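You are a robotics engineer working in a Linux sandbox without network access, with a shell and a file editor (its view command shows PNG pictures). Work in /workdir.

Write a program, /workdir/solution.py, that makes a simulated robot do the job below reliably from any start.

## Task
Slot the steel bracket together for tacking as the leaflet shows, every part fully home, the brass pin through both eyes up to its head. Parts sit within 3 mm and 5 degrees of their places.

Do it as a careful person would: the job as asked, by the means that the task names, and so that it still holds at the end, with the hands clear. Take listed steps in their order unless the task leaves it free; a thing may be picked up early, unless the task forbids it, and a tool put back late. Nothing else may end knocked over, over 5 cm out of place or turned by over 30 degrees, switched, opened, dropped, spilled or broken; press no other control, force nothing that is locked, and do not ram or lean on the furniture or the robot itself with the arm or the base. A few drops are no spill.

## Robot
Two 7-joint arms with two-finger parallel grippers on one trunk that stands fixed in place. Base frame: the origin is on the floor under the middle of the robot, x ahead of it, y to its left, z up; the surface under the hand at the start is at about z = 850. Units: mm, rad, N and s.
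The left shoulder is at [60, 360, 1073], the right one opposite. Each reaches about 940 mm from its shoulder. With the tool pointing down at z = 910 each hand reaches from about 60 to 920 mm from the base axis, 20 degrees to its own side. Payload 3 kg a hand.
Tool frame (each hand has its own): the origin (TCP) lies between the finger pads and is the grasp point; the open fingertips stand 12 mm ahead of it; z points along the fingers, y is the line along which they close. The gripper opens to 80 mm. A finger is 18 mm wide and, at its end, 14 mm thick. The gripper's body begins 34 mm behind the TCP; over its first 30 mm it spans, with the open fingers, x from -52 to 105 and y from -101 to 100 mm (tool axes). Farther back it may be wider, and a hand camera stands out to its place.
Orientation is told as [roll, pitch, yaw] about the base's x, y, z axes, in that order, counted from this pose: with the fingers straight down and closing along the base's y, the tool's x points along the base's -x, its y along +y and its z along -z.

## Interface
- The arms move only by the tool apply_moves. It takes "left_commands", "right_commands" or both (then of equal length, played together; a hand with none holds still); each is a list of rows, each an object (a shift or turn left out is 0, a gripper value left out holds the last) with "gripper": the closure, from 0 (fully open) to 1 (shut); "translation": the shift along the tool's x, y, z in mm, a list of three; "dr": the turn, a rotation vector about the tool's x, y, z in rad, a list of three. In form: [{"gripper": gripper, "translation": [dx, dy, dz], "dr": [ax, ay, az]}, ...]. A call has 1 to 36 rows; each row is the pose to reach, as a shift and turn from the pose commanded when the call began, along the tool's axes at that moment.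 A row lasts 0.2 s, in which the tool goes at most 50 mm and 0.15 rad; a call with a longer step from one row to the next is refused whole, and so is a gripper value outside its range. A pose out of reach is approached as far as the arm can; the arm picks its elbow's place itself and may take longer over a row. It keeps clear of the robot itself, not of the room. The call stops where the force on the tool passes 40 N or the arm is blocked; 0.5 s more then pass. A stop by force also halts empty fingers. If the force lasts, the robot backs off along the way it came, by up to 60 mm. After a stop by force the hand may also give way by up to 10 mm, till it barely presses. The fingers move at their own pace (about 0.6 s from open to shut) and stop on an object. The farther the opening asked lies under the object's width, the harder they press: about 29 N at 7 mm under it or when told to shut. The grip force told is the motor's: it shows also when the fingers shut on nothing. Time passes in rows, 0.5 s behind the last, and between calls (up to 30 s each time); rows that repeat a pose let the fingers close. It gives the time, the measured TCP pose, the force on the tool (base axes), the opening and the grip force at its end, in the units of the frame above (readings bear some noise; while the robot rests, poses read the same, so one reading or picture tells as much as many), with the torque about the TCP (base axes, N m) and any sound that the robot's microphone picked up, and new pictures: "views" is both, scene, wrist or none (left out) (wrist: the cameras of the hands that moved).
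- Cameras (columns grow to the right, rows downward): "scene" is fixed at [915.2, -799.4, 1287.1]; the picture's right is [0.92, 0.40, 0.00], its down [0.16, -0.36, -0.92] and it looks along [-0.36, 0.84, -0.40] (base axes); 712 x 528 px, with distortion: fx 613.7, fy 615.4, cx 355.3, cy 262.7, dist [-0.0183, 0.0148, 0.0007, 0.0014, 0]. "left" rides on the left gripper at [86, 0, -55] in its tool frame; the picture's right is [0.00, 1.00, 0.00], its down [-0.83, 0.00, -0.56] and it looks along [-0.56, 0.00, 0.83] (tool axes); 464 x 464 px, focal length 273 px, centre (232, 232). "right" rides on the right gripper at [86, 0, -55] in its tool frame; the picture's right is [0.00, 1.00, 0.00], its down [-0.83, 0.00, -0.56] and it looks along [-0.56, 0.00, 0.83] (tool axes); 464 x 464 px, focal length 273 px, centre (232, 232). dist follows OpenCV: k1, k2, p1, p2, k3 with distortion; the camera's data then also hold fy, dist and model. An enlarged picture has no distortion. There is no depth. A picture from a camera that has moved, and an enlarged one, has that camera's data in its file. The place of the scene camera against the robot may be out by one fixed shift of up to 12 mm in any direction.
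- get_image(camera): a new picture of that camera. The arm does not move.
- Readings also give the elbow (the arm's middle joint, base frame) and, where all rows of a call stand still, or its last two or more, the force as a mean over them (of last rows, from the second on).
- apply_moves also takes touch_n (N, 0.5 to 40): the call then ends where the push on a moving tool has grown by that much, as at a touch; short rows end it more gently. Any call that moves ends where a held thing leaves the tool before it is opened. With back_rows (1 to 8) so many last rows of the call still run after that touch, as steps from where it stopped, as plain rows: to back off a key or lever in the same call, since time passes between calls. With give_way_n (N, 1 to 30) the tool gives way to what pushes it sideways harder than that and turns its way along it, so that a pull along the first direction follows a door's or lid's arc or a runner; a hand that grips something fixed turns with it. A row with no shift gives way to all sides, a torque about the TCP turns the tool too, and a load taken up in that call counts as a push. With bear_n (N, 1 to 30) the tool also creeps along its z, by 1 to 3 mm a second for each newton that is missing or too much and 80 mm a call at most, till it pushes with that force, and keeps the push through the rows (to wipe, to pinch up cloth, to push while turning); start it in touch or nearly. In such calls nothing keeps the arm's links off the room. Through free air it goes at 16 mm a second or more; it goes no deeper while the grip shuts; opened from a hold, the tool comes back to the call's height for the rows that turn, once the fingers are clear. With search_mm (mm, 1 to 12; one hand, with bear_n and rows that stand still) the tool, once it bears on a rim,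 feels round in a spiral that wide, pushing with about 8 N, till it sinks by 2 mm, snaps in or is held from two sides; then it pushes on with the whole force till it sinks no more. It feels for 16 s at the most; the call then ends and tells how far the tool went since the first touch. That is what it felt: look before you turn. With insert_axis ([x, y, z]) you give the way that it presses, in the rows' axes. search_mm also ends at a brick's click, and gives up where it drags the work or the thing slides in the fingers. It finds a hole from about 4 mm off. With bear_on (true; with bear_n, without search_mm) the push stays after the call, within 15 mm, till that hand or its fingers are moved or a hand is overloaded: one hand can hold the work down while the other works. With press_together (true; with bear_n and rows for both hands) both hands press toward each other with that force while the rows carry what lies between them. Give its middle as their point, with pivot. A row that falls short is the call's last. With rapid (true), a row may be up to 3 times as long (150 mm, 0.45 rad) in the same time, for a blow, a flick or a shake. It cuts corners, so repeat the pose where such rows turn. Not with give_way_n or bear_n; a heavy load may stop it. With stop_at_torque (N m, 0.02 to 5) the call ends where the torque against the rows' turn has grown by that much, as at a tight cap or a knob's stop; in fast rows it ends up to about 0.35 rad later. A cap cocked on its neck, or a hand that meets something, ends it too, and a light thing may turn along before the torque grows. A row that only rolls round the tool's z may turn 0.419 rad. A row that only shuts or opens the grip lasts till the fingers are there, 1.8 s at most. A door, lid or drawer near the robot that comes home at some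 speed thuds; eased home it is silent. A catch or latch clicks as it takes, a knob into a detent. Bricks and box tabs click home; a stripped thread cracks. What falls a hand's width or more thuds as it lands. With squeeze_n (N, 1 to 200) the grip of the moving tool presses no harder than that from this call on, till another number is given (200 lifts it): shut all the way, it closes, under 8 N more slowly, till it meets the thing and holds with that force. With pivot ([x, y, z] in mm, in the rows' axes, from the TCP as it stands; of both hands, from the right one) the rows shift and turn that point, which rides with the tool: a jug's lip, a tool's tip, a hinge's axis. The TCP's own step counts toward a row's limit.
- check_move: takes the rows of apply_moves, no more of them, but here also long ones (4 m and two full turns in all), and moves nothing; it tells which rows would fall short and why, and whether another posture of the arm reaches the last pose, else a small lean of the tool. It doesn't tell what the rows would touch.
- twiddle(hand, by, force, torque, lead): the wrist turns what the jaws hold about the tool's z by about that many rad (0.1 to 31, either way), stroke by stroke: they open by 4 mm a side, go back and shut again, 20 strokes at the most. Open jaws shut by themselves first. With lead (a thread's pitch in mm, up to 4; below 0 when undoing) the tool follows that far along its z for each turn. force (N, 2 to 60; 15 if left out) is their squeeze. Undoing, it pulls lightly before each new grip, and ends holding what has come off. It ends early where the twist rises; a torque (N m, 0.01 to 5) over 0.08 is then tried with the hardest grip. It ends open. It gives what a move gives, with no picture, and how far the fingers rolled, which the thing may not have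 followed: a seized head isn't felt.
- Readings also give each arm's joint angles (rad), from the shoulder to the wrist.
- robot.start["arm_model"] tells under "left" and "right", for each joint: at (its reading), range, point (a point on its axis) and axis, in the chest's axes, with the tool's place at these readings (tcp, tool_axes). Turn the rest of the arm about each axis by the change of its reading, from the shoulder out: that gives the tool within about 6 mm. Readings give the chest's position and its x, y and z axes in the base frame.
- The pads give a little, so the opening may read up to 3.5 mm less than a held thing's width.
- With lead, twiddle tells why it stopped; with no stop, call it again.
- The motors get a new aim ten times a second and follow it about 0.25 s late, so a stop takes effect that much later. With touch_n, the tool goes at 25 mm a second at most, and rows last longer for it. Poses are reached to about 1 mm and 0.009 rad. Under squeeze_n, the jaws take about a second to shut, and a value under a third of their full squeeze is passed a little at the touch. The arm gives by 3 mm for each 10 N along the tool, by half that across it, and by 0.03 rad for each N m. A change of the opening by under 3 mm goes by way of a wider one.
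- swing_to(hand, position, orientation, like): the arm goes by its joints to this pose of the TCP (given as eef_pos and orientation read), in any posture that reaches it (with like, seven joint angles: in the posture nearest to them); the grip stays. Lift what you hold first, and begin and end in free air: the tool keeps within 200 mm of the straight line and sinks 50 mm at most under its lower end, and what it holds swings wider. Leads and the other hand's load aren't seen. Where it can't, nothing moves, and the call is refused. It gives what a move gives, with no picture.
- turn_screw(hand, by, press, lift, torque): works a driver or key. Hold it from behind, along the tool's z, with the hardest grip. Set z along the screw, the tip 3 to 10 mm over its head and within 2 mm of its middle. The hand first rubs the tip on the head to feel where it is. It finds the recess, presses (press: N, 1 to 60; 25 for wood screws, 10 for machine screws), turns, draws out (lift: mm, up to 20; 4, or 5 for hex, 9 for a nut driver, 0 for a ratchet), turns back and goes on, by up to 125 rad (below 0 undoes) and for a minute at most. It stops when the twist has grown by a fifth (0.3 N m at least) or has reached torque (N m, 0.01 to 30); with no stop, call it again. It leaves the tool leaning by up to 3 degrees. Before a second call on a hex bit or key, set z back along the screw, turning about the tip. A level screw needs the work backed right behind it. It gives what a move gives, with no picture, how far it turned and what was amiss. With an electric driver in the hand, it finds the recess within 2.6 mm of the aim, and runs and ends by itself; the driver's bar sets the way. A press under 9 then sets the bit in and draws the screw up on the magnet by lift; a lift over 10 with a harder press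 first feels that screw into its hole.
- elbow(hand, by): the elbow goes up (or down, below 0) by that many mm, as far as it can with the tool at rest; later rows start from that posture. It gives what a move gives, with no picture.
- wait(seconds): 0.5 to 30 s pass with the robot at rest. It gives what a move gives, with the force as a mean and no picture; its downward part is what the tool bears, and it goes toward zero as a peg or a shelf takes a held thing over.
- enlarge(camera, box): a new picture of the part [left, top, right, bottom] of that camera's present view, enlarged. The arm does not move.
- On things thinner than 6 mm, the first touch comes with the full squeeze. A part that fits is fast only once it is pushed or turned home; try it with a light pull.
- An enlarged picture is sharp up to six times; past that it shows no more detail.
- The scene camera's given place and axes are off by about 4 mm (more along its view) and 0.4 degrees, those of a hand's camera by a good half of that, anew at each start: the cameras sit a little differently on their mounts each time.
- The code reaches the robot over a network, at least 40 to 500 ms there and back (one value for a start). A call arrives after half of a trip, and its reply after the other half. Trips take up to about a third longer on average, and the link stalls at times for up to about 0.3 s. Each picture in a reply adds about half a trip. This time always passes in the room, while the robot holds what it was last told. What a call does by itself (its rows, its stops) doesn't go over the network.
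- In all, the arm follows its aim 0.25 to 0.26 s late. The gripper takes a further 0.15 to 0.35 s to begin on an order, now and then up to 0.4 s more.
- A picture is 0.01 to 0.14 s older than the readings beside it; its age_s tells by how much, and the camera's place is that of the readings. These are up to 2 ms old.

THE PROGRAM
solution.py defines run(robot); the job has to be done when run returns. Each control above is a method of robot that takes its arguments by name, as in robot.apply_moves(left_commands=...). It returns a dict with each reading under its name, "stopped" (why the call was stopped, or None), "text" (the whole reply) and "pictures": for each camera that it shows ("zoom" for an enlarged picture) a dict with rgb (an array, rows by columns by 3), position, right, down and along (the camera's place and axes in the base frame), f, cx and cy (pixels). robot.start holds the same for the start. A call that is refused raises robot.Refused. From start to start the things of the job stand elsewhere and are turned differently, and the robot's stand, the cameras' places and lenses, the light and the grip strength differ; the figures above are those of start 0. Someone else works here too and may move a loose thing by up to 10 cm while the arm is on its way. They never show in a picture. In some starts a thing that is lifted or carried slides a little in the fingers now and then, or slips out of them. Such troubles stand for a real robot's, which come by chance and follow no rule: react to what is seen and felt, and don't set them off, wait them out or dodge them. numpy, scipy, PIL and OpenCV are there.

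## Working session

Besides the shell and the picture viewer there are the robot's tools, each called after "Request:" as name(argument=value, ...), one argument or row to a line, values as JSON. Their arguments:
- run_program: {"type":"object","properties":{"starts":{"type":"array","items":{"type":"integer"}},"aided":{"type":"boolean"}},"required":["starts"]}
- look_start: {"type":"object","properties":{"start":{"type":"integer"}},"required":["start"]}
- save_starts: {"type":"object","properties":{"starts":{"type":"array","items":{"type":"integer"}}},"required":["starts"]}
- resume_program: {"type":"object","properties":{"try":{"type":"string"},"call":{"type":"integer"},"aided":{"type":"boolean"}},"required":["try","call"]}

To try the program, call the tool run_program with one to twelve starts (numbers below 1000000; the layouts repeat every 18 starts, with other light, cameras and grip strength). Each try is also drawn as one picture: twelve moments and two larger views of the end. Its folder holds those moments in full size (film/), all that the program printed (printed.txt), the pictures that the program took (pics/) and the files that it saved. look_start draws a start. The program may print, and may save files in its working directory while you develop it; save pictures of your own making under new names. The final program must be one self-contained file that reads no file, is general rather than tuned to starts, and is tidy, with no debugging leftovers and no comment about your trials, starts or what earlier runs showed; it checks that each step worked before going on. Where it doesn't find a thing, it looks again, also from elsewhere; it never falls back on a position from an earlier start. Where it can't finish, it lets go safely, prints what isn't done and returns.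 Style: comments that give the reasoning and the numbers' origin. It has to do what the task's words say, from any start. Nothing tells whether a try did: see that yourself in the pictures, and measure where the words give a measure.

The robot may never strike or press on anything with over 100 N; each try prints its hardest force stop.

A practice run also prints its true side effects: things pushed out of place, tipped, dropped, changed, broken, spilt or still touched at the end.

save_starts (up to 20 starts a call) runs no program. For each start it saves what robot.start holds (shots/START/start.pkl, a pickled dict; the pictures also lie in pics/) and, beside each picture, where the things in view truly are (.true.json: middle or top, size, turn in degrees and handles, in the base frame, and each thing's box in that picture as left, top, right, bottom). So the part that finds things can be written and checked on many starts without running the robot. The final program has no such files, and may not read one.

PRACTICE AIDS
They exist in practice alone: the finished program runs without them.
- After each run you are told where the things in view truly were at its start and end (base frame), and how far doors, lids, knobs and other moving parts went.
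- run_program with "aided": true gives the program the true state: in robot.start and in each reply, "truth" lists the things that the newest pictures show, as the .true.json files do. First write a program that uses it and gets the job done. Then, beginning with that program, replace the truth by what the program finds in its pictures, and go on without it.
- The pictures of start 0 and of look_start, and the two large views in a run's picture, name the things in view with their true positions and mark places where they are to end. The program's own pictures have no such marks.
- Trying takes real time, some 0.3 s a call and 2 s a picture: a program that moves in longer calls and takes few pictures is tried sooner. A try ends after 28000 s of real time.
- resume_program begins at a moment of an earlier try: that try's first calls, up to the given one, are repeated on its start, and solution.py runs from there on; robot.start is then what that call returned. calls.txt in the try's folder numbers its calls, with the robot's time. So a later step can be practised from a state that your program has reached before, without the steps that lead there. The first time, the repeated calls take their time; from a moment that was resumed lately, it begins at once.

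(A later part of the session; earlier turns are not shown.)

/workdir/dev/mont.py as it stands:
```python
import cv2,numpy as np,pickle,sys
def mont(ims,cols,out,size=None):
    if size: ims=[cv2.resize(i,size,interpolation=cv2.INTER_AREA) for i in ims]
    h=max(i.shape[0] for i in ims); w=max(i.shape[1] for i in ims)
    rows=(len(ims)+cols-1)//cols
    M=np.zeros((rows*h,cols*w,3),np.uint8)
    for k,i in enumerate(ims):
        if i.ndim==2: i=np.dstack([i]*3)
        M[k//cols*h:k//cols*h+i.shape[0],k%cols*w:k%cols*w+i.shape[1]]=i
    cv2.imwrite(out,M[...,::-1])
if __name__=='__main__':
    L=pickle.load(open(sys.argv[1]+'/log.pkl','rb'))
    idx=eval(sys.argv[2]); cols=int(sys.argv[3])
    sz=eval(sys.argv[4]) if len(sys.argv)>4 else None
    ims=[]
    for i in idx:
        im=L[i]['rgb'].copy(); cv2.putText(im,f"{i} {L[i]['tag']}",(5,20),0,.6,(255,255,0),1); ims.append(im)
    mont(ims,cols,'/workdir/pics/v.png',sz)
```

```bash
cd /workdir/dev; cat p8_job.py
```

```text
# ---------------------------------------------------------------------------
# The job.
# ---------------------------------------------------------------------------
# Where a part waits for its last measurement, in its seat's frame: about 8 mm short of the
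# first touch. A gusset's back meets the outer rib, so it comes down 4 mm farther out.
WAITING = {"web": (0, 0, 16), "rib": (0, 0, 58), "gusset": (4, 0, 18), "boss": (0, 0, 16),
           "deck": (0, 0, 17), "lug": (0, 0, 16), "pin": (-56, 0, 0)}
SETBACKS = 7        # allowed for each part


class Job(Bench):
    margin = 0.0    # asked of the plate's place on top of the usual, once that has proved too tight

    # -- taking and leaving --------------------------------------------------
    def grasp(self, thing, plan):
        arm = plan.arm
        self.calibrate(arm)
        thing.T = plan.turned
        self.travel(arm, self.overhead(arm, thing.T @ inv(plan.grip)), gap=opening(plan.width), rest=3)
        self.sight([arm.picture(widened(thing.points, 12))], thing)
        take = thing.T @ inv(plan.grip)
        stopped = arm.move(self.overhead(arm, take), take, step=8, touch_n=6, rest=1)
        if stopped and arm.pose[2, 3] > take[2, 3] + 2:
            note("touched on the way down", to_twist(inv(take) @ arm.pose), arm.force)
            raise Lost(thing)
        arm.set_gap(0)
        note("gripped", thing.kind, arm.gap, to_twist(inv(take) @ arm.pose), arm.force)
        # The pads give, so the gap may read up to 3.5 mm under the part's width.
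        if not -4 < arm.gap - plan.width < 2.5:
            arm.set_gap(opening(plan.width))
            raise Lost(thing)
        arm.hold(thing, plan)
        thing.origin = thing.T

    def pick(self, thing, plan):
        arm = plan.arm
        self.grasp(thing, plan)
        clear = arm.aim
        if thing.kind == "pin" and any(norm(lug.middle - thing.middle) < 35 for lug in self.seated("lug")):
            clear = thing.T @ shift(-50) @ inv(thing.T) @ arm.aim    # it is caught in an eye
            self.expect(arm, arm.move(clear, step=4, touch_n=10))
        self.expect(arm, arm.move(self.overhead(arm, clear), step=15))

    def release(self, arm):
        arm.part = None
        arm.set_gap(min(arm.width + 10, FULL_GAP))
        self.expect(arm, arm.move(raised(arm.aim, 25), self.overhead(arm, raised(arm.aim, 50)), step=15, rest=3))

    def set_down(self, arm, goal, resting):
        """Lowers the load to the goal till it touches; it will then lie as `resting`."""
        part = arm.part
        self.travel(arm, raised(goal, 20) @ inv(arm.grip), rest=3)
        self.sight_load(arm, [arm.picture(widened(part.points, 15))])
        if part.kind in RAIL_LENGTH and goal[2, 2] > 0.8:     # it has to find the gap between its rails
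            self.lower(arm, goal, 0, 22)
        else:
            put = goal @ inv(arm.grip)
            arm.move(raised(put, 10), raised(put, -9), step=2.5, touch_n=3)
            self.expect(arm, None)
        note("set down", part.kind, to_twist(inv(goal) @ part.T))
        self.release(arm)
        part.T = resting
        self.sight([arm.picture(widened(part.points, 15))], part, 10, 0.15)

    # -- putting in ----------------------------------------------------------
    def home(self, kind, seat, pictures):
        """The seat's pose as these pictures show it. Lugs and pin follow the deck, which has play."""
        T = self.sight(pictures, self.plate)
        if kind in ("lug", "pin"):
            deck = self.seated("deck")[0]
            seen = self.sight(pictures, deck, 2.5 if T is not None else 7, 0.02)
            if T is None or seen is not None:
                yaw = heading(self.plate.T) + wrap(heading(deck.T) - heading(self.plate.T), PI)
                T = flat(*deck.place, yaw) @ inv(deck.seat)
        return (self.plate.T if T is None else T) @ seat

    def measure(self, arm, seat):
        """The seat and the load in pictures from one pose, so that the camera's errors cancel."""
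        pictures = [arm.picture(), arm.picture(widened(arm.part.points, 10))]
        self.sight_load(arm, pictures[1:])
        return self.home(arm.part.kind, seat, pictures[:1])

    def approach(self, arm, seat):
        """Goes above the seat, by way of a look past the load if that hides the plate from there."""
        def above():
            return self.overhead(arm, self.plate.T @ seat @ shift(*WAITING[arm.part.kind]) @ inv(arm.grip))

        def shown(T):
            return exposure([arm.view(T)], *self.plate.body, self.bodies(self.plate, arm.part))
        if shown(above()) < 2.5 * HIDDEN:
            room = Room(self.things(arm.part))
            poses = [self.overhead(arm, raised(above() @ shift(x, y), 20)) for x in (0, -50) for y in (-80, 80)]
            poses = [T for T in poses if arm.reaches(T) and room(arm, T, arm.gap) > 15]
            if poses:
                self.sight([self.look(arm, max(poses, key=shown))], self.plate)
        self.travel(arm, above(), rest=3)

    def insert(self, arm, seat, turned):
        """Brings the load home in the seat, turned as given (both in the plate's frame), and lets go."""
        part = arm.part
        out, _, height = WAITING[part.kind]
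        self.approach(arm, turned)
        home = self.measure(arm, turned)
        for _ in range(2):
            T = home @ shift(out, 0, height) @ inv(arm.grip)
            self.expect(arm, arm.move(raised(T, max(0.0, arm.aim[2, 3] - T[2, 3])), T, step=8, touch_n=6, rest=3))
            home = self.measure(arm, turned)
            if self.slide_pin(arm, home) if part.kind == "pin" else self.lower(arm, home, out, height):
                return self.leave(arm, seat, home)
            back = home[:3, :3] @ [out, 0, height] - (part.place - home[:3, 3])
            self.expect(arm, arm.move(shift(*back * ((1, 1, 0) if part.kind == "pin" else UP)) @ arm.aim, step=8))
        raise Trouble(f"the {part.kind} does not go home")

    def lower(self, arm, home, out, height):
        """Lowers the load into its slots, feeling round if it meets their rim. True if it is down."""
        def tool(x, z):
            return home @ shift(x, 0, z) @ inv(arm.grip)

        def left():
            self.expect(arm, None)
            return arm.part.place[2] - home[2, 3]
        stopped = arm.move(tool(out, height - 4), tool(out / 10, height - 6), tool(0, -9), step=2.5, touch_n=7)
        note("touch", left(), to_twist(inv(home) @ arm.part.T), arm.force, bool(stopped))
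        if left() > 2.5:
            arm.play([arm.aim] * 2, bear_n=14, search_mm=3, insert_axis=(-arm.aim[2, :3]).tolist())
            note("search", to_twist(inv(home) @ arm.part.T), arm.force, str(arm.reply["stopped"])[25:90])
        # On the rim it would stand 6 mm or more too high.
        return left() < 3.5

    def slide_pin(self, arm, home):
        """Slides the pin along its axis, less hard than would push the bracket away. True if it is in."""
        stopped = arm.move(home @ inv(arm.grip), step=2.5, touch_n=6, rest=2)
        self.expect(arm, None)
        note("pin", to_twist(inv(home) @ arm.part.T), arm.force, bool(stopped))
        return norm(arm.part.place - home[:3, 3]) < 3

    def nudge_pin(self, arm, pin, seat):
        """Looks at the pin from the side, and pushes its head on to the lug. Returns the seat's pose.

        The shut fingers push and do not grip, since a gripped pin would drag the lugs over.
        """
        tool = shift(z=5) @ turn(*to_twist(inv(arm.grip))[3:])
        tips = apply(tool, hand_points(0))
        tool = shift(-PIN_HEAD - tips[np.abs(tips[:, 2]) < 7, 0].max()) @ tool
        for beyond in (0.5, 1.2, 1.9, None):
            pictures = self.close_looks(pin, 2)
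            home = self.home("pin", seat, pictures)
            self.sight(pictures, pin, 7, 0.03)
            short = -apply(inv(home), pin.place)[0]
            note("pin short", short)
            # At 9 mm short, its point is out of the far eye.
            if beyond is None or not 1.2 < short < 9:
                return home
            behind = home @ shift(-short - 6) @ tool
            self.travel(arm, self.overhead(arm, behind), gap=0)
            self.expect(arm, arm.move(behind, step=8, touch_n=6, rest=2))
            arm.move(home @ shift(beyond) @ tool, step=1.5, touch_n=4, rest=2)
            pin.T = home
            self.expect(arm, arm.move(behind, self.overhead(arm, behind), step=15))

    def leave(self, arm, seat, home):
        """Lets go of a part that feels home, and checks by eye that it is."""
        part = arm.part
        dragged = (part.place - home[:3, 3]) * [1, 1, 0]
        if norm(dragged) > 3:   # the feeling round has taken the plate along
            self.carry(self.plate, shift(*dragged) @ self.plate.T)
        turned = min((seat @ symmetry for symmetry in SYMMETRIES[part.kind]),
                     key=lambda T: norm(inv(self.plate.T @ T)[:3, :3] @ part.T[:3, :3] - np.eye(3)))
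        part.T, arm.part = self.plate.T @ turned, None
        try:
            self.release(arm)
            if part.kind == "pin":
                home = self.nudge_pin(arm, part, turned)
            else:
                part.T = home = self.home(part.kind, turned, [arm.picture()])
                if self.sight([arm.picture(widened(part.points, 10))], part, 4, 0.03) is None:
                    self.sight(self.close_looks(part, 1), part, 4, 0.03)
        except Lost:
            raise Lost(part)
        note("seated", part.kind, to_twist(inv(home) @ part.T))
        if not in_place(part, home):
            raise Lost(part)
        part.seat = seat
        if part.kind != "deck":
            part.T = home

    # -- making room ---------------------------------------------------------
    def shortfall(self, stances):
        """How far the plate is from where an upright hand gets both each loose part and its seat."""
        # Hand and wrist stand out some 130 mm from the plate's middle, whichever way they are turned.
        worst = 130 - self.to_tall_things(stances[..., 0])
        if self.loose("gusset"):    # at the outer ribs and the gussets, the hand's body reaches to these corners
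            corners = [x * point.real + y * point.imag * 1j for point in (145 + 32j, 105 + 101j)
                       for x in (-1, 1) for y in (-1, 1)]
            worst = np.maximum(worst, 12 - self.to_fixtures(placed(stances, corners)).min(-1))
        for part in self.loose():
            seats = placed(stances, [point_of(seat[:2, 3]) for seat in SEATS[part.kind]])
            far = np.array([np.abs(seats - point_of(arm.shoulder)) for arm in self.arms])
            if part.kind == "boss":     # these two can be laid down on the way, and so change hands
                far = far.min(0).max(-1)
            elif part.kind == "pin":
                far = far.max(-1).min(0) + 50
            else:
                to_part = np.array([arm.distance(part.place) for arm in self.arms])
                far = far[to_part <= max(EASY_REACH, to_part.min())].max(-1).min(0)
            worst = np.maximum(worst, far - EASY_REACH)
        return worst + self.margin

    def plan_leg(self, leg):
        """The arm and the angles of towing_pose that suit this leg best, or None."""
        way = self.plate.T[:3, :2] @ [leg[1].real, leg[1].imag]
        # A hook's roll lifts the other finger 7 mm clear.
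        choices = ((np.arange(-5, 6) * 0.2, [0.52], (PI, 0), (-0.085, 0.085)) if leg[2]
                   else ([0], (0.1, 0.3, 0.5), (PI, 0), [0]))
        options = []
        for arm, angles in itertools.product(self.arms, itertools.product(*choices)):
            T = towing_pose(self.plate.T, leg, *angles)
            poses = [raised(T, 60)] + [shift(*(s * way)) @ T for s in (0, 0.33, 0.67, 1)]
            if arm.reaches(*poses):
                # With the forearm in line with the tool the wrist has to spin to keep the pose.
                cost = abs(angles[0]) + angles[1] + 0.4 * (angles[2] == 0) + 0.3 * (not arm.calibrated) + 5 * max(
                    0, *(arm.posture(p)[1] @ p[:3, 2] - 0.8 for p in poses))
                options.append((cost, arm, angles, poses))
        now = stance_of(self.plate.T)
        room = Room(self.things(self.plate, *(b for b in self.loose("boss") if outside(now, point_of(b.place)) < 25)),
                    table=False)
        for _, arm, angles, poses in sorted(options, key=lambda option: option[0]):
            if all(room(arm, p, FULL_GAP) > 6 for p in poses):
                return arm, angles
        return None

    def plan_tow(self):
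        """The first leg with its arm and angles, and the plate's whole track; None if it may or must stay."""
        now = stance_of(self.plate.T)
        least = self.clearance(placed(now, PLATE_RIM)).min()
        if self.seated("boss") or (self.shortfall(now) < 0 and least > 10):
            return None
        planned = functools.lru_cache(lambda k: self.plan_leg(LEGS[k]))
        bosses = np.array([point_of(boss.place) for boss in self.loose("boss")])
        tracks, chosen = now[None, None], np.zeros((1, 0), int)
        # A beam search: every leg is tried on the 200 best tracks so far.
        for _ in range(8):
            n, k = np.indices((len(tracks), len(LEGS))).reshape(2, -1)
            (middle, spin), (points, ways, hooks) = tracks[n, -1].T, LEGS[k].T
            points, slack = middle + spin * points, 0.8 * hooks.real
            # The hand leans against the way, and gains up to 110 mm of reach if that is outward.
            fine = np.any([np.abs(out) < EASY_REACH + 110 * np.cos(np.maximum(np.abs(np.angle(-spin * ways / out)) - slack, 0))
                           for out in (points - point_of(arm.shoulder) for arm in self.arms)], axis=0)
            fine &= (hooks != 0) | (self.to_rack(points) > 45)
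            if chosen.size:
                fine &= np.isin(chosen[n, 0], [first for first in np.unique(chosen[:, 0]) if planned(first)])
            n, k = n[fine], k[fine]
            legs = towed(tracks[n, -1], LEGS[k])
            room = self.clearance(placed(legs, PLATE_RIM)).min(-1)
            fine = room.min(1) > min(20, least - 2)
            tracks, chosen = np.concatenate([tracks[n], legs], axis=1)[fine], np.c_[chosen[n], k][fine]
            lack = np.maximum(self.shortfall(tracks[:, -1]) + 15, 30 - room[fine, -1])
            in_the_way = (outside(tracks[:, :, None], bosses).min(1) < 30).sum(1)
            order = np.argsort(np.maximum(lack, -20) + 100 * in_the_way + 10 * LEGS[chosen, 2].real.sum(1))
            for i in order[lack[order] < 0]:
                if planned(chosen[i, 0]):
                    return (LEGS[chosen[i, 0]], *planned(chosen[i, 0])), tracks[i]
            cells = np.round(tracks[order, -1] * [1 / 15, 4])
            keep = order[np.sort(np.unique(cells, axis=0, return_index=True)[1])[:200]]
            tracks, chosen = tracks[keep], chosen[keep]
        return None

    def tow(self, leg, arm, angles):
        """Slides the plate along one leg."""
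< truncated lines 270-325 >
...ransfer(self.arms, thing, goals, self.things(boss))
        for spot in itertools.islice(self.free_spots(boss, track, 32), 6):
            plan = stand(boss, spot)
            if plan:
                note("park", plan.arm.side, plan.cost, spot, lean_of(plan.turned @ inv(plan.grip)))
                self.pick(boss, plan)
                return self.set_down(plan.arm, plan.goal, shift(*spot + TAB * UP))
        # With no room for a leaning hand, it is first laid in the open, its top toward the arm.
        for spot in itertools.islice(self.free_spots(boss, track, 50), 6):
            bearing = min(self.arms, key=lambda arm: arm.distance(spot)).bearing(spot)
            for off in (0, 0.7, -0.7):
                lying = flat(*spot + 12 * UP, bearing + off) @ turn(y=-PI / 2)
                plan = stand(Thing("boss", lying), spot) and plan_transfer(
                    self.arms, boss, [lying @ symmetry for symmetry in SYMMETRIES["boss"]], self.things(boss),
                    HOLDS["boss"] + BOSS_BY_ITS_ENDS)
                if plan:
                    note("park lying", plan.arm.side, plan.cost, spot, plan.width)
                    self.pick(boss, plan)
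                    return self.set_down(plan.arm, plan.goal, lying)
        raise Trouble("there is no way to move a boss aside")

    def make_room(self):
        """Gets the plate within reach, and the bosses off it and out of its way."""
        for _ in range(14):
            leg, track = self.plan_tow() or (None, stance_of(self.plate.T)[None])
            # A boss is 12 mm in radius; the fingers that take it need some 15 more.
            bosses = [b for b in self.loose("boss") if outside(track, point_of(b.place)).min() < (25 if leg else 16)]
            if bosses:
                self.park(min(bosses, key=lambda b: min(arm.distance(b.place) for arm in self.arms)), track)
            elif leg:
                self.tow(*leg)
            else:
                return
        raise Trouble("the plate could not be brought within reach")

    def relay_pin(self, pin, goals):
        """The leaflet leaves no room to take the pin by its head, so it first goes onto empty rails."""
        best = None
        for (kind, slot), half in itertools.product(RACKED[:5], HALF_TURNS):
            # On the rails' edges the head's axis lies 22 mm above the board, the point 5 mm lower.
            goal = self.rack.T @ shift(*slot[:2, 3], 22) @ half @ shift(-13.5)
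            resting = Thing("pin", goal @ shift(z=-0.3) @ turn(y=0.11))
            onward = plan_transfer(self.arms, resting, goals, self.things(pin))
            first = onward and plan_transfer(self.arms, pin, [goal], self.things(pin), PIN_BY_ITS_ENDS)
            if first and (best is None or first.cost + onward.cost < best[0]):
                best = (first.cost + onward.cost, first, resting.T)
        if best is None:
            raise Trouble("no hand gets at the pin")
        _, plan, resting = best
        self.pick(pin, plan)
        self.set_down(plan.arm, plan.goal, resting)

    # -- picking up what has fallen ------------------------------------------
    def empty_rails(self, part):
        """Upright poses for a sheet between rails that are long enough, free and within reach."""
        slots = [self.rack.T @ shift(*slot[:2, 3], TAB * (part.kind != "rib")) @ half for kind, slot in RACKED
                 for half in HALF_TURNS if RAIL_LENGTH.get(kind, 0) > 0.8 * RAIL_LENGTH[part.kind]]
        return [T for T in slots if self.arms[0].distance(T[:3, 3]) < EASY_REACH - 20 and all(
            part.shape[0].distance(T, other.points, 10).min() > 8 for other in self.loose() if other is not part)]

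    def hand_over(self, first, second):
        """Passes the load of the first plan's arm to that of the second."""
        giver, taker, part = first.arm, second.arm, first.arm.part
        symmetry = inv(first.goal) @ second.turned
        self.travel(giver, first.goal @ inv(giver.grip), rest=3)
        self.travel(taker, part.T @ symmetry @ inv(second.grip) @ shift(z=-90), gap=opening(SHEET), rest=3)
        self.expect(taker, taker.move(taker.aim @ shift(z=45), step=15, touch_n=6, rest=3))
        pictures = [arm.picture(widened(part.points, 15)) for arm in self.arms]
        hands = [(fingers(round(arm.gap)) + HAND, arm.pose) for arm in self.arms]
        T, quality = settle(pictures, *part.body, hands)
        note("held out", to_twist(inv(part.T) @ T), quality)
        if quality > FOUND:
            part.T, giver.grip = T, inv(giver.pose) @ T
        turned = part.T @ symmetry
        self.expect(taker, taker.move(turned @ inv(second.grip), step=8, touch_n=6, rest=2))
        taker.set_gap(0)
        note("handed over", taker.gap, taker.force)
        if not SHEET - 4 < taker.gap < SHEET + 2.5:
            taker.set_gap(opening(SHEET))
            raise Trouble(f"the {part.kind} could not be passed to the other hand")
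        giver.part, part.T = None, turned
        taker.hold(part, second)
        part.origin = second.goal
        giver.set_gap(min(giver.width + 12, FULL_GAP))
        self.expect(giver, giver.move(giver.aim @ shift(z=-90), step=15))

    def slides(self, part):
        """Level ways along which a fallen part can slide, each with its pose at the end. Those that
        leave it the most room come first."""
        prism = part.shape[0]
        normal = (part.T @ prism.frame)[:3, 2]
        laid = shift(*part.middle) @ turn(*np.cross(normal * np.sign(normal[2]), UP)) @ shift(*-part.middle) @ part.T
        corner = part.middle[:2] - 200
        heights = relief(self.bodies(part), corner, 400)

        def under(points, chart=heights):
            u, v = np.round(points[..., :2] - corner).astype(int).T
            return chart[v, u].T
        face = part.middle + np.mgrid[-66:67:3, -66:67:3, 0:1].reshape(3, -1).T
        face = face[prism.distance(laid, face, 1) < 0]
        rim, outward = apply(part.T, prism.edges[:, :3]), prism.edges[:, 9:12] @ part.T[:3, :3].T
        found = []
        for length, k in itertools.product((14, 22, 32, 46, 70, 96), range(24)):
            way = length * level(heading(self.rack.T) + k * PI / 12)
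            # No edge that goes ahead may run into anything, and its middle has to end up supported.
            ahead = rim[outward @ way > 0.2 * length]
            path = ahead + np.linspace(3 / length, 1, length // 2)[:, None, None] * way
            floor = under(face + way)
            borne = cv2.convexHull((face[floor > floor.max() - 1, :2] - part.middle[:2]).astype(np.float32))
            if ((under(path) < np.maximum(ahead[:, 2], under(ahead)) + 2.5).all()
                    and self.to_edge(point_of(part.middle + way)) > 40
                    and cv2.pointPolygonTest(borne, (0, 0), True) > 4):
                free = cv2.distanceTransform((heights < floor.max() + 1).astype(np.uint8), cv2.DIST_L2, 3)
                found.append((0.1 * length - min(under(face + way, free).min(), 30), way,
                              shift(*way[:2], floor.max() + prism.half[2] - part.middle[2]) @ laid))
        return [slide[1:] for slide in sorted(found, key=lambda slide: slide[0])]

    def plan_push(self, part):
        """The arm, the shut hand's first pose, the way and the part's last pose for a push after which
        the fingers have room to take it. Failing that, the first push that can be made at all, or None."""
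        room, with_part, fallback = Room(self.things(part)), Room(self.things()), None
        for way, goal in self.slides(part):
            options = [(with_part.strain(arm, T, 0) + 10 * lean_of(T), arm, T)
                       for T in pushing_poses(part, unit(way)) for arm in self.arms]
            for cost, arm, T in sorted(options, key=lambda option: option[0]):
                poses = [shift(*s * way) @ T for s in np.linspace(0.2, 1, 5)]
                if cost < np.inf and arm.reaches(*poses) and all(room(arm, pose, 0) > 1 for pose in poses):
                    if plan_lifts(self.arms, Thing(part.kind, shift(*-6 * unit(way)) @ goal), room):
                        return arm, T, way, goal
                    fallback = fallback or (arm, T, way, goal)
                    break
        return fallback

    def push(self, part):
        """Slides a fallen part off what it leans on or lies against."""
        plan = self.plan_push(part)
        if plan is None:
            raise Trouble(f"no hand gets at a fallen {part.kind}")
        arm, T, way, goal = plan
        note("PUSH", part.kind, arm.side, way, lean_of(T))
        self.calibrate(arm)
        self.travel(arm, self.overhead(arm, T), gap=0, rest=2)
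        self.expect(arm, arm.move(raised(T, 12), T, step=5, touch_n=4, rest=2))
        # A sheet slides under 3 N, the rack under some 20.
        arm.move(shift(*way) @ T, step=4, touch_n=10, rest=2)
        gone = (arm.pose[:3, 3] - T[:3, 3]) @ unit(way) / norm(way)
        note("pushed", gone, arm.force)
        part.T = goal if gone > 0.5 else part.T
        back = shift(*-3 * unit(way)) @ arm.aim
        self.expect(arm, arm.move(back, self.overhead(arm, raised(back, 30)), step=15))
        self.examine(part)

    def stand_up(self, part):
        """Brings a fallen sheet upright into empty rails, or at least a step nearer to that."""
        goals, obstacles = self.empty_rails(part), self.things(part)
        plan = plan_transfer(self.arms, part, goals, obstacles, FALLEN_HOLDS[part.kind])
        plans = [plan] if plan else goals and plan_handover(
            self.arms, part, goals, obstacles, apply(self.rack.T, [0, -120, 170]))
        if not plans:
            return self.push(part)
        note("STAND UP", part.kind, [(p.arm.side, round(p.cost), p.width) for p in plans])
        self.calibrate(plans[-1].arm)
        self.pick(part, plans[0])
        if len(plans) > 1:
            self.hand_over(*plans)
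        self.set_down(plans[-1].arm, plans[-1].goal, plans[-1].goal)

    # -- the leaflet, step by step -------------------------------------------
    def install(self, kind):
        """Puts in one part of this kind, or does what has to come before that."""
        # What has fallen on to the plate would be in the way of the others.
        parts = [part for part in self.loose(kind) if kind != "boss"
                 and outside(stance_of(self.plate.T), point_of(part.points.T)).min() < 10]
        if not parts:
            self.make_room()
            parts = self.loose(kind)
        seats = [(seat, seat @ symmetry) for seat in self.free_seats(kind) for symmetry in SYMMETRIES[kind]]
        goals = [self.plate.T @ turned for _, turned in seats]
        plans = [(plan_transfer(self.arms, part, goals, self.things(part)), part) for part in parts]
        plans = [(plan, part) for plan, part in plans if plan]
        if not plans:
            return self.prepare(parts, goals)
        plan, part = min(plans, key=lambda option: option[0].cost)
        note("PLAN", kind, plan.arm.side, plan.cost, lean_of(plan.goal @ inv(plan.grip)))
        self.pick(part, plan)
        return self.insert(plan.arm, *next(seat for seat, goal in zip(seats, goals) if goal is plan.goal))

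    def prepare(self, parts, goals):
        """None of these parts can go straight to a goal, so one of them or the plate is moved first."""
        kind = parts[0].kind
        if kind == "pin":
            return self.relay_pin(parts[0], goals)
        if kind == "boss":
            return self.park(parts[0], stance_of(self.plate.T)[None])
        for part in parts + self.loose():
            racked = part.T[2, 2] > 0.97 and any(norm(part.place - (self.rack.T @ slot)[:3, 3]) < 12 for _, slot in RACKED)
            if not racked and part.kind in RAIL_LENGTH:
                return self.stand_up(part)
            if not racked and part.kind == "deck":
                return self.push(part)
        self.margin = 15 - (self.shortfall(stance_of(self.plate.T)) - self.margin)
        if not self.plan_tow():
            raise Trouble(f"no hand can bring a {kind} to its seat")
        return None

    def recover(self, trouble):
        """Empties the hands, then finds out how things stand."""
        for arm in self.arms:
            if arm.part:
                self.set_down(arm, arm.part.origin, arm.part.origin)
        doubtful = [trouble.thing] if isinstance(trouble, Lost) else []
        # A sheet that falls over sweeps a boss along.
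        self.survey([boss for part in doubtful if part.kind in RAIL_LENGTH for boss in self.loose("boss")
                     if norm(boss.place - part.place) < 100] + doubtful)

    def inspect(self):
        """A last look at the parts that nothing holds down; the others were seen as they were covered."""
        for part in self.seated("gusset") + self.seated("boss"):
            pictures = self.close_looks(part, 1, 40)
            self.sight(pictures, self.plate)
            self.sight(pictures, part, 4, 0.03)
            note("inspected", part.kind, to_twist(inv(self.plate.T @ part.seat) @ part.T)[:3])
            if not in_place(part, self.plate.T @ part.seat):
                raise Lost(part)

    def to_do(self):
        return [kind for kind, count in COUNT.items() for _ in range(count - len(self.seated(kind)))]

    def assemble(self):
        """Works through the leaflet. After a setback it takes stock, and goes on from how things stand."""
        setbacks, trouble, inspected = collections.Counter(), None, False
        while trouble or self.to_do() or not inspected:
            self.mind_time()
            try:
                if trouble or self.missing():
                    self.recover(trouble)
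                    trouble = None
                elif self.to_do():
                    self.install(self.to_do()[0])
                else:
                    inspected = True
                    self.inspect()
            except Trouble as new:
                note("SETBACK", new)
                trouble, step = new, len(self.to_do())
                setbacks[step] += 1
                if setbacks[step] > SETBACKS:
                    raise Stuck(str(new))

    def retire(self, arm):
        """Puts a load down, where it came from or else right under the hand, and takes the arm away."""
        with contextlib.suppress(Trouble):
            if arm.part:
                self.set_down(arm, arm.part.origin, arm.part.origin)
        with contextlib.suppress(Trouble):
            if arm.part:
                arm.move(raised(arm.aim, TABLE_Z - arm.part.points[:, 2].min()), step=5, touch_n=4)
                self.release(arm)
            self.stand_by(arm)


def run(robot):
    job = Job(robot)
    try:
        job.assemble()
        print("The bracket is together, ready for tacking.")
    except Exception as reason:     # whatever went wrong, the hands have to let go safely
        print(f"Stopped: {reason}. Not done: {', '.join(job.to_do()) or 'the last check'}.")
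    for arm in job.arms:
        job.retire(arm)
```

```bash
cd /workdir/dev; cat p4_find.py; cat p2_models.py
```

```text
# ---------------------------------------------------------------------------
# Finding things anywhere on the table. The pictures are laid on a level chart,
# where what lies at the chart's height agrees between them and the lamps'
# reflections do not.
# ---------------------------------------------------------------------------
CELL = 2.0
CHART = np.stack(np.meshgrid(np.arange(200, 1100, CELL), np.arange(-620, 440, CELL)), -1)


def chart_points(z, thin=1):
    grid = CHART[::thin, ::thin]
    return np.dstack([grid, np.full(grid.shape[:2], z)])


def coverage(picture, z, others=()):
    """1 for the chart's cells that the picture shows, else 0."""
    points = chart_points(z, 2)
    seen = picture.shows(points.reshape(-1, 3), others).reshape(points.shape[:2]).astype(np.float32)
    return cv2.resize(cv2.erode(seen, np.ones((3, 3))), CHART.shape[1::-1], interpolation=cv2.INTER_NEAREST)


def peaks(score, apart, count):
    """The chart's best cells, at least this many mm apart."""
    score = score.copy()
    for _ in range(count):
        cell = np.unravel_index(score.argmax(), score.shape)
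        if score[cell] <= 0:
            return
        yield cell
        score[norm(CHART - CHART[cell], axis=2) < apart] = 0


def likeness(pictures, prism, z, yaws=(0,)):
    """Charts, one for each yaw, of how well the prism's upper face, level at z, suits the pictures."""
    field, views = 0, 0.5
    for picture in pictures:
        seen = coverage(picture, z)
        field = field + edge_field(picture.sample(picture.project(chart_points(z)))) * seen[..., None]
        views = views + seen
    field = cv2.GaussianBlur(field / views[..., None], (0, 0), 1.3)
    outline, scores = prism.edges[prism.edges[:, 8] > 0.5], []
    radius = int(norm(outline[:, :2], axis=1).max() / CELL) + 2
    for yaw in yaws:
        u, v = np.round(apply(turn(z=yaw), outline[:, :3])[:, :2] / CELL).astype(int).T + radius
        template = np.zeros((2 * radius + 1, 2 * radius + 1, 2), np.float32)
        np.add.at(template, (v, u), doubled(apply(turn(z=yaw), outline[:, 9:12])) / len(outline))
        scores.append(sum(cv2.filter2D(field[..., k], -1, template[..., k]) for k in (0, 1)))
    return np.array(scores)


def scan(pictures, prism, z, count):
    """Likely poses of a prism, alike after half a turn, whose upper face is level at z."""
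    # From one yaw to the next, the outline moves by 3 cells at most.
    yaws = np.linspace(0, PI, int(norm(prism.half[:2]) / CELL), endpoint=False)
    scores = likeness(pictures, prism, z, yaws)
    return [flat(*CHART[cell], z, yaws[scores[:, cell[0], cell[1]].argmax()]) for cell in peaks(scores.max(0), 20, count)]


def best_fit(pictures, shape, guesses, others, spans):
    """The best of the guesses and its support, each fitted in the picture that shows most of it.

    One picture at a time, because a camera that is not yet calibrated puts them a few mm apart.
    """
    best = (None, 0.0)
    for T in guesses:
        sets = edges_in(pictures, shape, T, others)
        if sets:
            picture = max(sets, key=lambda e: np.minimum(e.scale, 1).sum()).picture
            T, quality = fit([picture], shape, T, others, spans)
            # A guess that is mostly hidden is easily confirmed by the edges of what hides it.
            best = max(best, (T, quality * min(1, 5 * exposure([picture], shape, T, others))), key=lambda f: f[1])
    return best


def unexplained(picture, known):
    """The picture's edge field without the edges of the known bodies."""
    field = picture.field.copy()
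    for k, (shape, T) in enumerate(known):
        for e in edges_in([picture], shape, T, known[:k] + known[k + 1:]):
            half = e.normal[:, ::-1] * [1, -1] * 2.5 * e.scale[:, None]
            cv2.polylines(field, np.stack([e.uv - half, e.uv + half], 1).astype(np.int32), False, (0, 0),
                          max(3, round(1.5 * np.median(e.scale))))
    return field


def knots(pictures, known, z):
    """Charts, at height z, of knots of edges that no known body explains, and of the brightness."""
    logs, views = 0, 1e-12
    for picture in pictures:
        # Reflections are blurred, so they hold little fine detail.
        grey = picture.image.mean(2)
        detail = cv2.GaussianBlur(np.abs(grey - cv2.GaussianBlur(grey, (0, 0), 1.2)), (0, 0), 1.0)
        field = unexplained(picture, known) * (detail / (detail + 3))[..., None]
        layers = picture.sample(picture.project(chart_points(z)), np.dstack([field, norm(field, axis=2), grey]))
        layers = cv2.GaussianBlur(layers, (0, 0), 8 / CELL)
        # Edges that all run one way cancel here.
        knot = np.maximum(layers[..., 2] - norm(layers[..., :2], axis=2), 0)
        # The mean is a geometric one, so that the pictures have to agree. Far ones count for less.
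        weight = coverage(picture, z, known) / ((chart_points(z) - picture.pose[:3, 3]) ** 2).sum(2)
        logs, views = logs + weight * np.log([knot + 0.005, layers[..., 3] / 255]), views + weight
    return np.exp(logs / views) * (views > 1e-9)


def relief(bodies, corner, size):
    """The height of the table and of the bodies on it, in cells of 1 mm from the corner on."""
    heights = np.full((size, size), TABLE_Z, np.float32)
    solids = [apply(T, prism.edges[:, :3]) for shape, T in bodies for prism in shape]
    for points in sorted(solids, key=lambda points: points[:, 2].max()):
        hull = cv2.convexHull(np.round(points[:, :2] - corner).astype(np.int32))
        cv2.fillConvexPoly(heights, hull, points[:, 2].max())
    return heights


# How a flat part can come to rest: its slope, and in how many turns about its own normal that is tried.
SLOPES = ((0, 1), (0.2, 8), (0.42, 8), (0.7, 4), (1.0, 4), (1.3, 4), (PI / 2, 16))


def landings(pictures, kind, spot, square, others, span=40, step=4.0):
    """Poses of a flat part within the span of the spot, the likeliest first.

    It is let down in every attitude on to what is there, and the outline of the face toward
    each camera is held against the picture. The yaws begin at `square`, that of the rails.
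    """
    prism = SHAPES[kind][0]
    rows = prism.moved(inv(prism.frame)).edges
    rows = rows[rows[:, 8] > 0.5]
    rows = rows[::1 + len(rows) // 70]
    outline, tangents = (rows[:, :3] - prism.middle) * [1, 1, 0], rows[:, 3:6]
    grid = spot[:2] + np.mgrid[-span:span + 1:step, -span:span + 1:step].reshape(2, -1).T
    corner = spot[:2] - span - 80
    heights = relief(others, corner, 2 * (span + 80))
    views = []
    for picture in pictures:
        sigma = 0.5 * step * picture.f / norm(picture.pose[:3, 3] - spot)
        field = cv2.GaussianBlur(0.3 * picture.field + 0.7 * unexplained(picture, others), (0, 0), sigma)
        views.append((picture, inv(picture.pose), field * sigma))
    found = []
    faces = [turn(), turn(y=PI)] if kind == "gusset" else [turn()]
    attitudes = [turn(x=slope) @ turn(z=2 * PI * k / count) @ face
                 for slope, count in SLOPES for k in range(count) for face in faces]
    yaws = square + np.linspace(0, 2 * PI, 4 * round(norm(prism.half) / step), endpoint=False)
    for attitude, yaw in itertools.product(attitudes, yaws):
        R = turn(z=yaw) @ attitude
        points, thickness = apply(R, outline), R[:3, 2] * prism.half[2]
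        u, v = ((grid[:, k, None] - corner[k] + points[:, k] + 0.5).astype(np.int32) for k in (0, 1))
        middles = np.c_[grid, (heights[v, u] - points[:, 2]).max(1) + abs(thickness[2])]
        score = 0
        for picture, back, field in views:
            face = points + thickness * np.sign(thickness @ (picture.pose[:3, 3] - spot))
            along = picture.project(spot + face + apply(R, tangents)) - picture.project(spot + face)
            normals = doubled(along[:, ::-1] * [-1, 1]) / (norm(along, axis=1)[:, None] + 1e-9)
            x, y, z = (apply(back, middles).T[:, :, None] + (back[:3, :3] @ face.T)[:, None]).astype(np.float32)
            seen = cv2.remap(field, x / z * picture.f + np.float32(picture.centre[0]),
                             y / z * picture.f + np.float32(picture.centre[1]), cv2.INTER_NEAREST)
            score = score + seen.reshape(len(grid), -1) @ normals.ravel().astype(np.float32) / np.median(norm(along, axis=1))
        best = score.argmax()
        found.append((score[best], shift(*middles[best]) @ R @ shift(*-prism.middle) @ inv(prism.frame)))
    return [T for _, T in sorted(found, key=lambda f: -f[0])]


def resting_poses(kind):
    """The ways that a boss or the pin can lie on the plane z = 0 with its middle over the origin,
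    each with the span of yaw that it stands for."""
    yaws = [turn(z=k * PI / 8) for k in range(16)]
    if kind == "pin":   # on the rim of its head and the end of its shank
        return [(yaw @ shift(-13.5, 0, 10) @ turn(y=0.097), PI / 16) for yaw in yaws]
    return [(shift(z=TAB), 0), (shift(z=13.5) @ turn(x=PI), 0)] + [
        (yaw @ shift(z=12) @ turn(y=PI / 2) @ shift(z=-3), 0) for yaw in yaws]


def recognise(pictures, kind, spot, square, others):
    """The resting pose of such a part near the spot that suits the pictures best, and its support."""
    shape = SHAPES[kind]
    if kind not in ("boss", "pin"):
        guesses = []
        for T in landings(pictures, kind, spot, square, others):
            if all(norm(to_twist(inv(guess) @ T) * [1, 1, 1, 30, 30, 30]) > 7 for guess in guesses):
                guesses.append(T)
            if len(guesses) == 30:
                break
        return max((settle(pictures, shape, T, others) for T in guesses), key=lambda f: f[1])
    span, found = (11 if kind == "boss" else 22), []
    floors = np.unique(relief(others, spot[:2] - 12, 24).round())
    for floor, (pose, spin) in itertools.product(floors[:4], resting_poses(kind)):
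        T = shift(*spot[:2], floor) @ pose
        found.append(search(pictures, shape, T, others, in_plane(T, UP, span, spin), span / 8))
    found.sort(key=lambda f: -f[1])
    # It may rest a little aslant, on the edge of something.
    return max((fit(pictures, shape, T, others, (2, 2, 2, 0, 0, 0), (1, 1, 1, 0.08, 0.08, 0.08)) for T, _ in found[:4]),
               key=lambda f: f[1])


# ---------------------------------------------------------------------------
# The kit. Sizes are in mm, measured in enlarged pictures of the parts; the
# places are those of the leaflet's view from above. Each slot and hole is 1 mm
# larger than what goes into it.
# ---------------------------------------------------------------------------
TABLE_Z = 850.0
SHEET = 6.0     # webs, ribs, gussets and lugs
SLAB = 8.0      # foot plate and deck
TAB = 7.5       # how far tabs and the boss's spigot stand out
LEAD = 1.5      # chamfer on tabs and notches, in the sheet's plane only
HEIGHT = 50.0   # webs and ribs, without tabs
EYE = 24.0      # the lugs' eyes above the deck
PIN_HEAD = 20.0
RIB_X, WEB_Y, TAB_X, GUSSET_X, LUG_X = 44.0, 18.0, 22.0, 66.0, 16.0
HOLE = np.array([78.0, 42.0])


def tab(x, width, z, out):
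    """Outline of a tab on the edge at z, pointing up (1) or down (-1), left to right."""
    left, right, end = x - width / 2, x + width / 2, z + out * TAB
    return [(left, z), (left, end - out * LEAD), (left + LEAD, end),
            (right - LEAD, end), (right, end - out * LEAD), (right, z)]


def notch(x, z, inward):
    """Outline of a halving notch, left to right."""
    left, right, end = x - 3.5, x + 3.5, z + inward * HEIGHT / 2
    return [(left - LEAD, z), (left, z + inward * LEAD), (left, end),
            (right, end), (right, z + inward * LEAD), (right + LEAD, z)]


def sheet(outline, holes=()):
    """An upright part: x along it, y across it, z up from the edge that it stands on."""
    return [Prism(outline, -SHEET / 2, SHEET / 2, holes, turn(x=PI / 2), step=2.0, across=1.0)]


WEB_SLOTS = [rectangle(17, 7, sx * TAB_X, sy * WEB_Y) for sx in (-1, 1) for sy in (-1, 1)]
WEB_TOP = notch(0, HEIGHT, -1)[3:] + tab(TAB_X, 16, HEIGHT, 1) + notch(RIB_X, HEIGHT, -1)
LUG_TOP = [(20 * np.cos(a), EYE + 20 * np.sin(a)) for a in np.linspace(0, PI, 17)]
ALONG_X = turn(y=PI / 2)
SHAPES = {
    # z = 0 on its upper face
    "plate": [Prism(rectangle(200, 130), -SLAB, 0, WEB_SLOTS
                    + [rectangle(23, 7, s * GUSSET_X) for s in (-1, 1)]
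                    + [circle(17, *s * HOLE) for s in (-1, 1)], step=3.0)],
    "web": sheet(mirrored(tab(TAB_X, 16, 0, -1) + [(60, 0), (60, HEIGHT)] + WEB_TOP[::-1])),
    "rib": sheet(mirrored(notch(WEB_Y, 0, 1) + [(52, 0), (52, 10), (28, HEIGHT)])),
    # x = 0 in the middle of its tab, the toe toward +x
    "gusset": sheet([(-19, 0)] + tab(0, 22, 0, -1) + [(21, 0), (21, 17.6), (-5, 44), (-19, 44)]),
    "lug": sheet([(-20, 0)] + tab(0, 20, 0, -1) + [(20, 0)] + LUG_TOP, [circle(13, 0, EYE)]),
    # z = 0 on its lower face
    "deck": [Prism(rectangle(124, 56), 0, SLAB,
                   WEB_SLOTS + [rectangle(7, 21, s * LUG_X) for s in (-1, 1)])],
    # z = 0 at the shoulder, the spigot below
    "boss": [Prism(circle(24), 0, 13.5, [circle(11, n=16)]), Prism(circle(16, n=16), -TAB, 0)],
    # x = 0 at the shoulder, the shank along +x; its last 6 mm are a cone
    "pin": [Prism(circle(19.5), -19.4, 0, frame=ALONG_X, across=1.5),
            Prism(circle(11.6), 0, 41, frame=ALONG_X, across=1.5, ends=()),
            Prism(circle(7.5, n=12), 45, 47, frame=ALONG_X, step=1.0, ends=(1,))],
}

# The rack has z = 0 on its board. A row of long parts and a row of short ones
# stand between wooden rails, 45 mm apart.
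BOARD = 12.0
RACK_HALF = (120.0, 170.0)
LONG_X, SHORT_X, FIRST_Y, PITCH = -45.0, 80.0, -145.0, 45.0
RACKED = (
    [("web", shift(LONG_X, FIRST_Y + PITCH * i, TAB)) for i in (0, 1)]
    + [("rib", shift(LONG_X, FIRST_Y + PITCH * i, 0)) for i in (2, 3, 4)]
    + [("gusset", shift(SHORT_X, FIRST_Y + PITCH * i, TAB)) for i in (0, 1)]
    + [("lug", shift(SHORT_X, FIRST_Y + PITCH * i, TAB)) for i in (2, 3)]
    + [("deck", shift(LONG_X, 105, 10)), ("pin", flat(86, 147, 10, PI))])
RAIL_LENGTH = {"web": 100, "rib": 90, "gusset": 36, "lug": 36}
SHAPES["rack"] = (
    [block(2 * RACK_HALF[0], 2 * RACK_HALF[1], -BOARD, 0, step=5.0)]
    + [block(RAIL_LENGTH[kind], 5, 0, 12, T[0, 3], T[1, 3] + side * 6, step=5.0)
       for kind, T in RACKED if kind in RAIL_LENGTH for side in (-1, 1)]
    + [Prism(rectangle(32, 32, SHORT_X, y), 0, 8, [circle(18, SHORT_X, y)]) for y in (37, 93)])
# The leaflet is an A3 sheet that leans back by 27 degrees; its frame is in the middle of
# its foot line, with y toward its back.
LEAFLET_FACE = turn(x=PI / 2 - 0.47)
SHAPES["leaflet"] = [Prism(rectangle(420, 297, 0, 148.5), -2, 0, frame=LEAFLET_FACE, step=8.0)]
# The bare table, in the rack's frame: from its edges at this x and y to the leaflet, and to the
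# bench's own clamp and work, which are up to 195 mm high. The hands keep out of there, and
# away from the monitor that hangs beyond the rack's far end.
EDGE_X, EDGE_Y, FIXTURES_X = -130.0, -450.0, 425.0
SHAPES["fixtures"] = [block(300, 330, -BOARD, 195 - BOARD, FIXTURES_X + 150, -15, step=15.0),
                      block(600, 100, 150, 560, step=30.0).moved(flat(-225, 585, 0, -0.35))]
SHAPES["kit"] = joined([(SHAPES["rack"], np.eye(4))] + [(SHAPES[kind], T) for kind, T in RACKED])

# The leaflet's steps: each kind of part with its seats in the plate's frame. The
# bracket looks the same after half a turn, so the pin may go in from either end.
HALF_TURNS = [turn(), turn(z=PI)]
SEATS = {
    "web": [half @ shift(y=WEB_Y) for half in HALF_TURNS],
    "rib": [flat(x, 0, 0, PI / 2) for x in (0, RIB_X, -RIB_X)],
    "gusset": [half @ shift(GUSSET_X) for half in HALF_TURNS],
    "boss": [half @ shift(*HOLE) for half in HALF_TURNS],
    "deck": [shift(z=HEIGHT)],
    "lug": [flat(x, 0, HEIGHT + SLAB, PI / 2) for x in (LUG_X, -LUG_X)],
    "pin": [half @ shift(-LUG_X - SHEET / 2, 0, HEIGHT + SLAB + EYE) for half in HALF_TURNS],
}
COUNT = {"web": 2, "rib": 3, "gusset": 2, "boss": 2, "deck": 1, "lug": 2, "pin": 1}
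# The turns after which a part fits its seat again.
SYMMETRIES = {kind: HALF_TURNS for kind in ("web", "rib", "deck", "lug")}
SYMMETRIES.update(gusset=[turn()], pin=[turn()], boss=[turn(z=k * PI / 12) for k in range(24)])


class Thing:
    def __init__(self, kind, T):
        self.kind, self.shape, self.T = kind, SHAPES[kind], T
        self.seat = None        # one of SEATS, once it is home
        self.origin = T         # where it was last taken from
        self.edges = np.vstack([prism.edges[:, :3] for prism in self.shape])

    @property
    def body(self):
        return self.shape, self.T

    @property
    def points(self):
        return apply(self.T, self.edges)

    @property
    def middle(self):
        return apply(self.T, (self.edges.min(0) + self.edges.max(0)) / 2)

    @property
    def place(self):
        return self.T[:3, 3]
```

```bash
cd /workdir/dev; cat rec.py aid.py | head -150; cat dbg.py | head -60; cat inj.py cfg.py
```

```text
# ---- development only: records every picture
import pickle as _pk
LOG=[]; TAG=['']; JOB=[]; LAST=[None]; NOTES=[]
def _fmt(v):
    if isinstance(v,np.ndarray): return np.array2string(v,max_line_width=200,formatter={'float_kind':lambda x:('%.3f'%x if abs(x)<.1 else '%.1f'%x)})
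    if isinstance(v,(float,np.floating)): return '%.2f'%v
    return str(v)
def note(*a):
    NOTES.append(f'[{len(LOG)-1}] '+' '.join(map(_fmt,a)))
class Proxy:
    def __init__(s,r): s._r=r
    def __getattr__(s,n):
        v=getattr(s._r,n)
        if not callable(v) or isinstance(v,type): return v
        def f(**k):
            LAST[0]=v(**k); return LAST[0]
        return f
CENTRE={'web':(0,0,25),'rib':(0,0,25),'gusset':(1,0,18.25),'lug':(0,0,18.25),'deck':(0,0,4),'boss':(0,0,3.25),'pin':(13.5,0,0),'plate':(0,0,-4)}
_old_picture=Arm.picture
def _picture(self,points=None):
    p=_old_picture(self,points)
    g=p.given; p.index=len(LOG)
    tr=(LAST[0] or {}).get('truth'); tr=tr['things'] if isinstance(tr,dict) else tr
    LOG.append(dict(rgb=p.rgb,position=g[:3,3],right=g[:3,0],down=g[:3,1],along=g[:3,2],f=p.f,cx=p.centre[0],cy=p.centre[1],T=self.pose,gap=self.gap,cam=self.side,tag=TAG[0],mount=self.mount.copy(),bias=self.bias.copy(),keys=list(LAST[0] or ()),
        things=[(t.kind,t.T.copy(),t is self.part) for t in JOB[0].things()] if JOB else [],truth=tr,time=(LAST[0] or {}).get('time_s')))
    if tr and self.part:
        c=apply(self.part.T,CENTRE[self.part.kind]); ts=[t for t in tr if self.part.kind in t['name']]
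        if ts:
            t=min(ts,key=lambda t:norm(c-t['centre'])); e=(np.array(t['centre'])-c)@self.pose[:3,:3]
            if norm(e[[0,2]])>1.5 or (t['tilt']>1 and self.part.kind!='pin'): note('   TRUE in tool frame',e,'tilt',t['tilt'])
    return p
Arm.picture=_picture
def save_log():
    open('notes.txt','w').write('\n'.join(NOTES)+'\n'); _pk.dump(LOG,open('log.pkl','wb'))
# ---- development only
import time as _time,traceback as _tb
_sweep=Job.sweep
def sweep(self,r):
    TAG[0]='survey'; p=_sweep(self,r); TAG[0]=''; return p
Job.sweep=sweep
T0=_time.time(); REAL=3000
_mind=Job.mind_time
def mind(self):
    if _time.time()-T0>REAL: raise Stuck('real time')
    _mind(self)
Job.mind_time=mind
_assemble=Job.assemble
def assemble(self):
    JOB[:]=[self]
    try: _assemble(self)
    except Exception: note('FAILED',_tb.format_exc()[-600:]); raise
Job.assemble=assemble
_play=Arm.play
def play(self,poses,gap=None,**o):
    s=_play(self,poses,gap,**o)
    if s and 'touch_n' not in o and 'search_mm' not in o or s and 'as was asked' not in s and 'search_mm' not in o: note('STOP',self.side,self.pose[:3,3],s[:110])
    return s
Arm.play=play
_run=run
def run(robot):
    try: _run(Proxy(robot))
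    finally:
        print([n[:60] for n in NOTES if ('SETBACK' in n and 'not where' not in n) or 'DROPPED' in n or 'survey:' in n or 'INJECT' in n][:7], 'setbacks', sum('SETBACK' in n for n in NOTES))
        save_log(); print('real',round(_time.time()-T0),'cpu',round(_time.process_time()))
import pickle,sys,glob
import numpy as np
np.set_printoptions(precision=3,suppress=True,linewidth=170)
for f in sorted(glob.glob('/workdir/dev/p[0-9]_*.py')): exec(compile(open(f).read(),f,'exec'))
from mont import mont
def overlay(p,bodies,others=(),k=1,dots=True):
    im=cv2.resize(p.rgb,None,fx=k,fy=k,interpolation=cv2.INTER_CUBIC) if k!=1 else p.rgb.copy()
    for i,(sh,T) in enumerate(bodies):
        e=Edges(p,sh,T,list(others)+[b for j,b in enumerate(bodies) if j!=i])
        if len(e.points)<1: continue
        d,m=e.match(.25)
        for uv,mm in zip(e.uv,m):
            cv2.circle(im,tuple(int(v) for v in np.round((uv*k-.5)*16)),14,(0,255,0) if mm>.4 else (255,0,0),-1,cv2.LINE_AA,4)
    return im
def rectified(p,T,xr,yr,s,gridstep=10):
    xs=np.arange(xr[0],xr[1],1/s); ys=np.arange(yr[1],yr[0],-1/s)
    X,Y=np.meshgrid(xs,ys); uv=p.project(apply(T,np.stack([X,Y,0*X],-1)))
    im=p.sample(uv,p.rgb).copy(); g=im.copy()
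    for x in np.arange(np.ceil(xr[0]/gridstep)*gridstep,xr[1],gridstep):
        u=int(round((x-xr[0])*s)); cv2.line(g,(u,0),(u,9999),(0,255,255)); cv2.putText(im,'%d'%x,(u+1,10),0,.33,(255,255,0))
    for y in np.arange(np.ceil(yr[0]/gridstep)*gridstep,yr[1],gridstep):
        v=int(round((yr[1]-y)*s)); cv2.line(g,(0,v),(9999,v),(0,255,255)); cv2.putText(im,'%d'%y,(1,v-1),0,.33,(255,255,0))
    return (im*.8+g*.2).astype(np.uint8)
def load(run):
    import glob
    d=glob.glob('/workdir/runs/%03d_*'%run)[0]
    return pickle.load(open(d+'/log.pkl','rb'))
def pic(L,i,mount=None):
    d=L[i]; p=Picture(d,d['mount'] if mount is None else mount); p.tool=d['T']; p.blockers=[(fingers(round(d['gap']))+HAND[:1],d['T'])]
    return p
def note(*a): print(*a)
def L_(run,n): return pickle.load(open(f'/workdir/runs/{run:03d}_start{n}/log.pkl','rb'))
def show(ims,cols,size=(420,420)): mont(ims,cols,'/workdir/pics/v.png',size)
def bodies_of(L,i,*but): return [(SHAPES[k],t) for k,t,_ in L[i]['things'] if k not in but+('fixtures',)]
def truth(L,i,name): return [t for t in L[i]['truth'] or [] if name in t['name']]
# ---- development only: injected drops
_pick=Job.pick; INJ=dict(n=0,rng=None,done=set()); SETBACKS=14
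def pick(self,thing,plan):
    _pick(self,thing,plan); arm=plan.arm
    if INJ['rng'] is None: INJ['rng']=np.random.default_rng(int(abs(arm.robot.start['right_eef_pos'][0]*10+arm.robot.start['right_wrist_force'][0]*100))+SEED)
    rng=INJ['rng']
    if id(thing) in INJ['done'] or INJ['n']>=NDROP or plan.goal is None or rng.random()>PDROP.get(thing.kind,0) or (thing.kind,len(self.seated(thing.kind))) in INJ['done']: return
    INJ['done']|={id(thing),(thing.kind,len(self.seated(thing.kind)))}; INJ['n']+=1
    if rng.random()<PCARRY:
        s=rng.uniform(.2,1); end=self.overhead(arm,plan.goal@inv(arm.grip)); a,b=arm.coordinates(arm.aim),arm.coordinates(end); c=a+s*(b-a); arm.move(tool_down(*c[:4],c[4:])); how='carry %.2f'%s
    else:
        d=rng.choice([-1,1])*rng.uniform(2,6); arm.move(arm.aim@shift(0,d,0)); how='rack %.1f'%d
    if arm.gap>arm.width-4: arm.set_gap(min(80,arm.width+6)); arm.set_gap(0)
    note('INJECT',thing.kind,how); self.expect(arm,None)
Job.pick=pick
_examine=Job.examine
def examine(self,part):
    _examine(self,part)
    ts=[t for t in LOG[-1]['truth'] or [] if part.kind in t['name']]; known=[apply(p.T,CENTRE[p.kind]) for p in self.parts if p is not part]
    ts=[t for t in ts if min(norm(k-t['centre']) for k in known)>5]; c=apply(part.T,CENTRE[part.kind])
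    if ts: t=min(ts,key=lambda t:norm(c-t['centre'])); note('   TRUTH',part in self.parts,'err',c-t['centre'],'h%.0f t%d'%(t['centre'][2]-850,t['tilt']),'mine t%.0f'%np.degrees(np.arccos(np.clip(part.T[2,2],-1,1))))
Job.examine=examine
_survey=Job.survey
def survey(self,*a):
    if LOG and LOG[-1]['time'] and LOG[-1]['time']>TMAX: raise RuntimeError('time')
    return _survey(self,*a)
Job.survey=survey
_install=Job.install
def install(self,kind):
    if LOG[-1]['time'] and LOG[-1]['time']>TMAX or kind==STOPAT: raise RuntimeError('stop')
    return _install(self,kind)
Job.install=install
SEED=0; NDROP=4; PDROP=dict(web=.5,rib=.5,gusset=.7); PCARRY=.25; TMAX=1500; STOPAT='boss'
```

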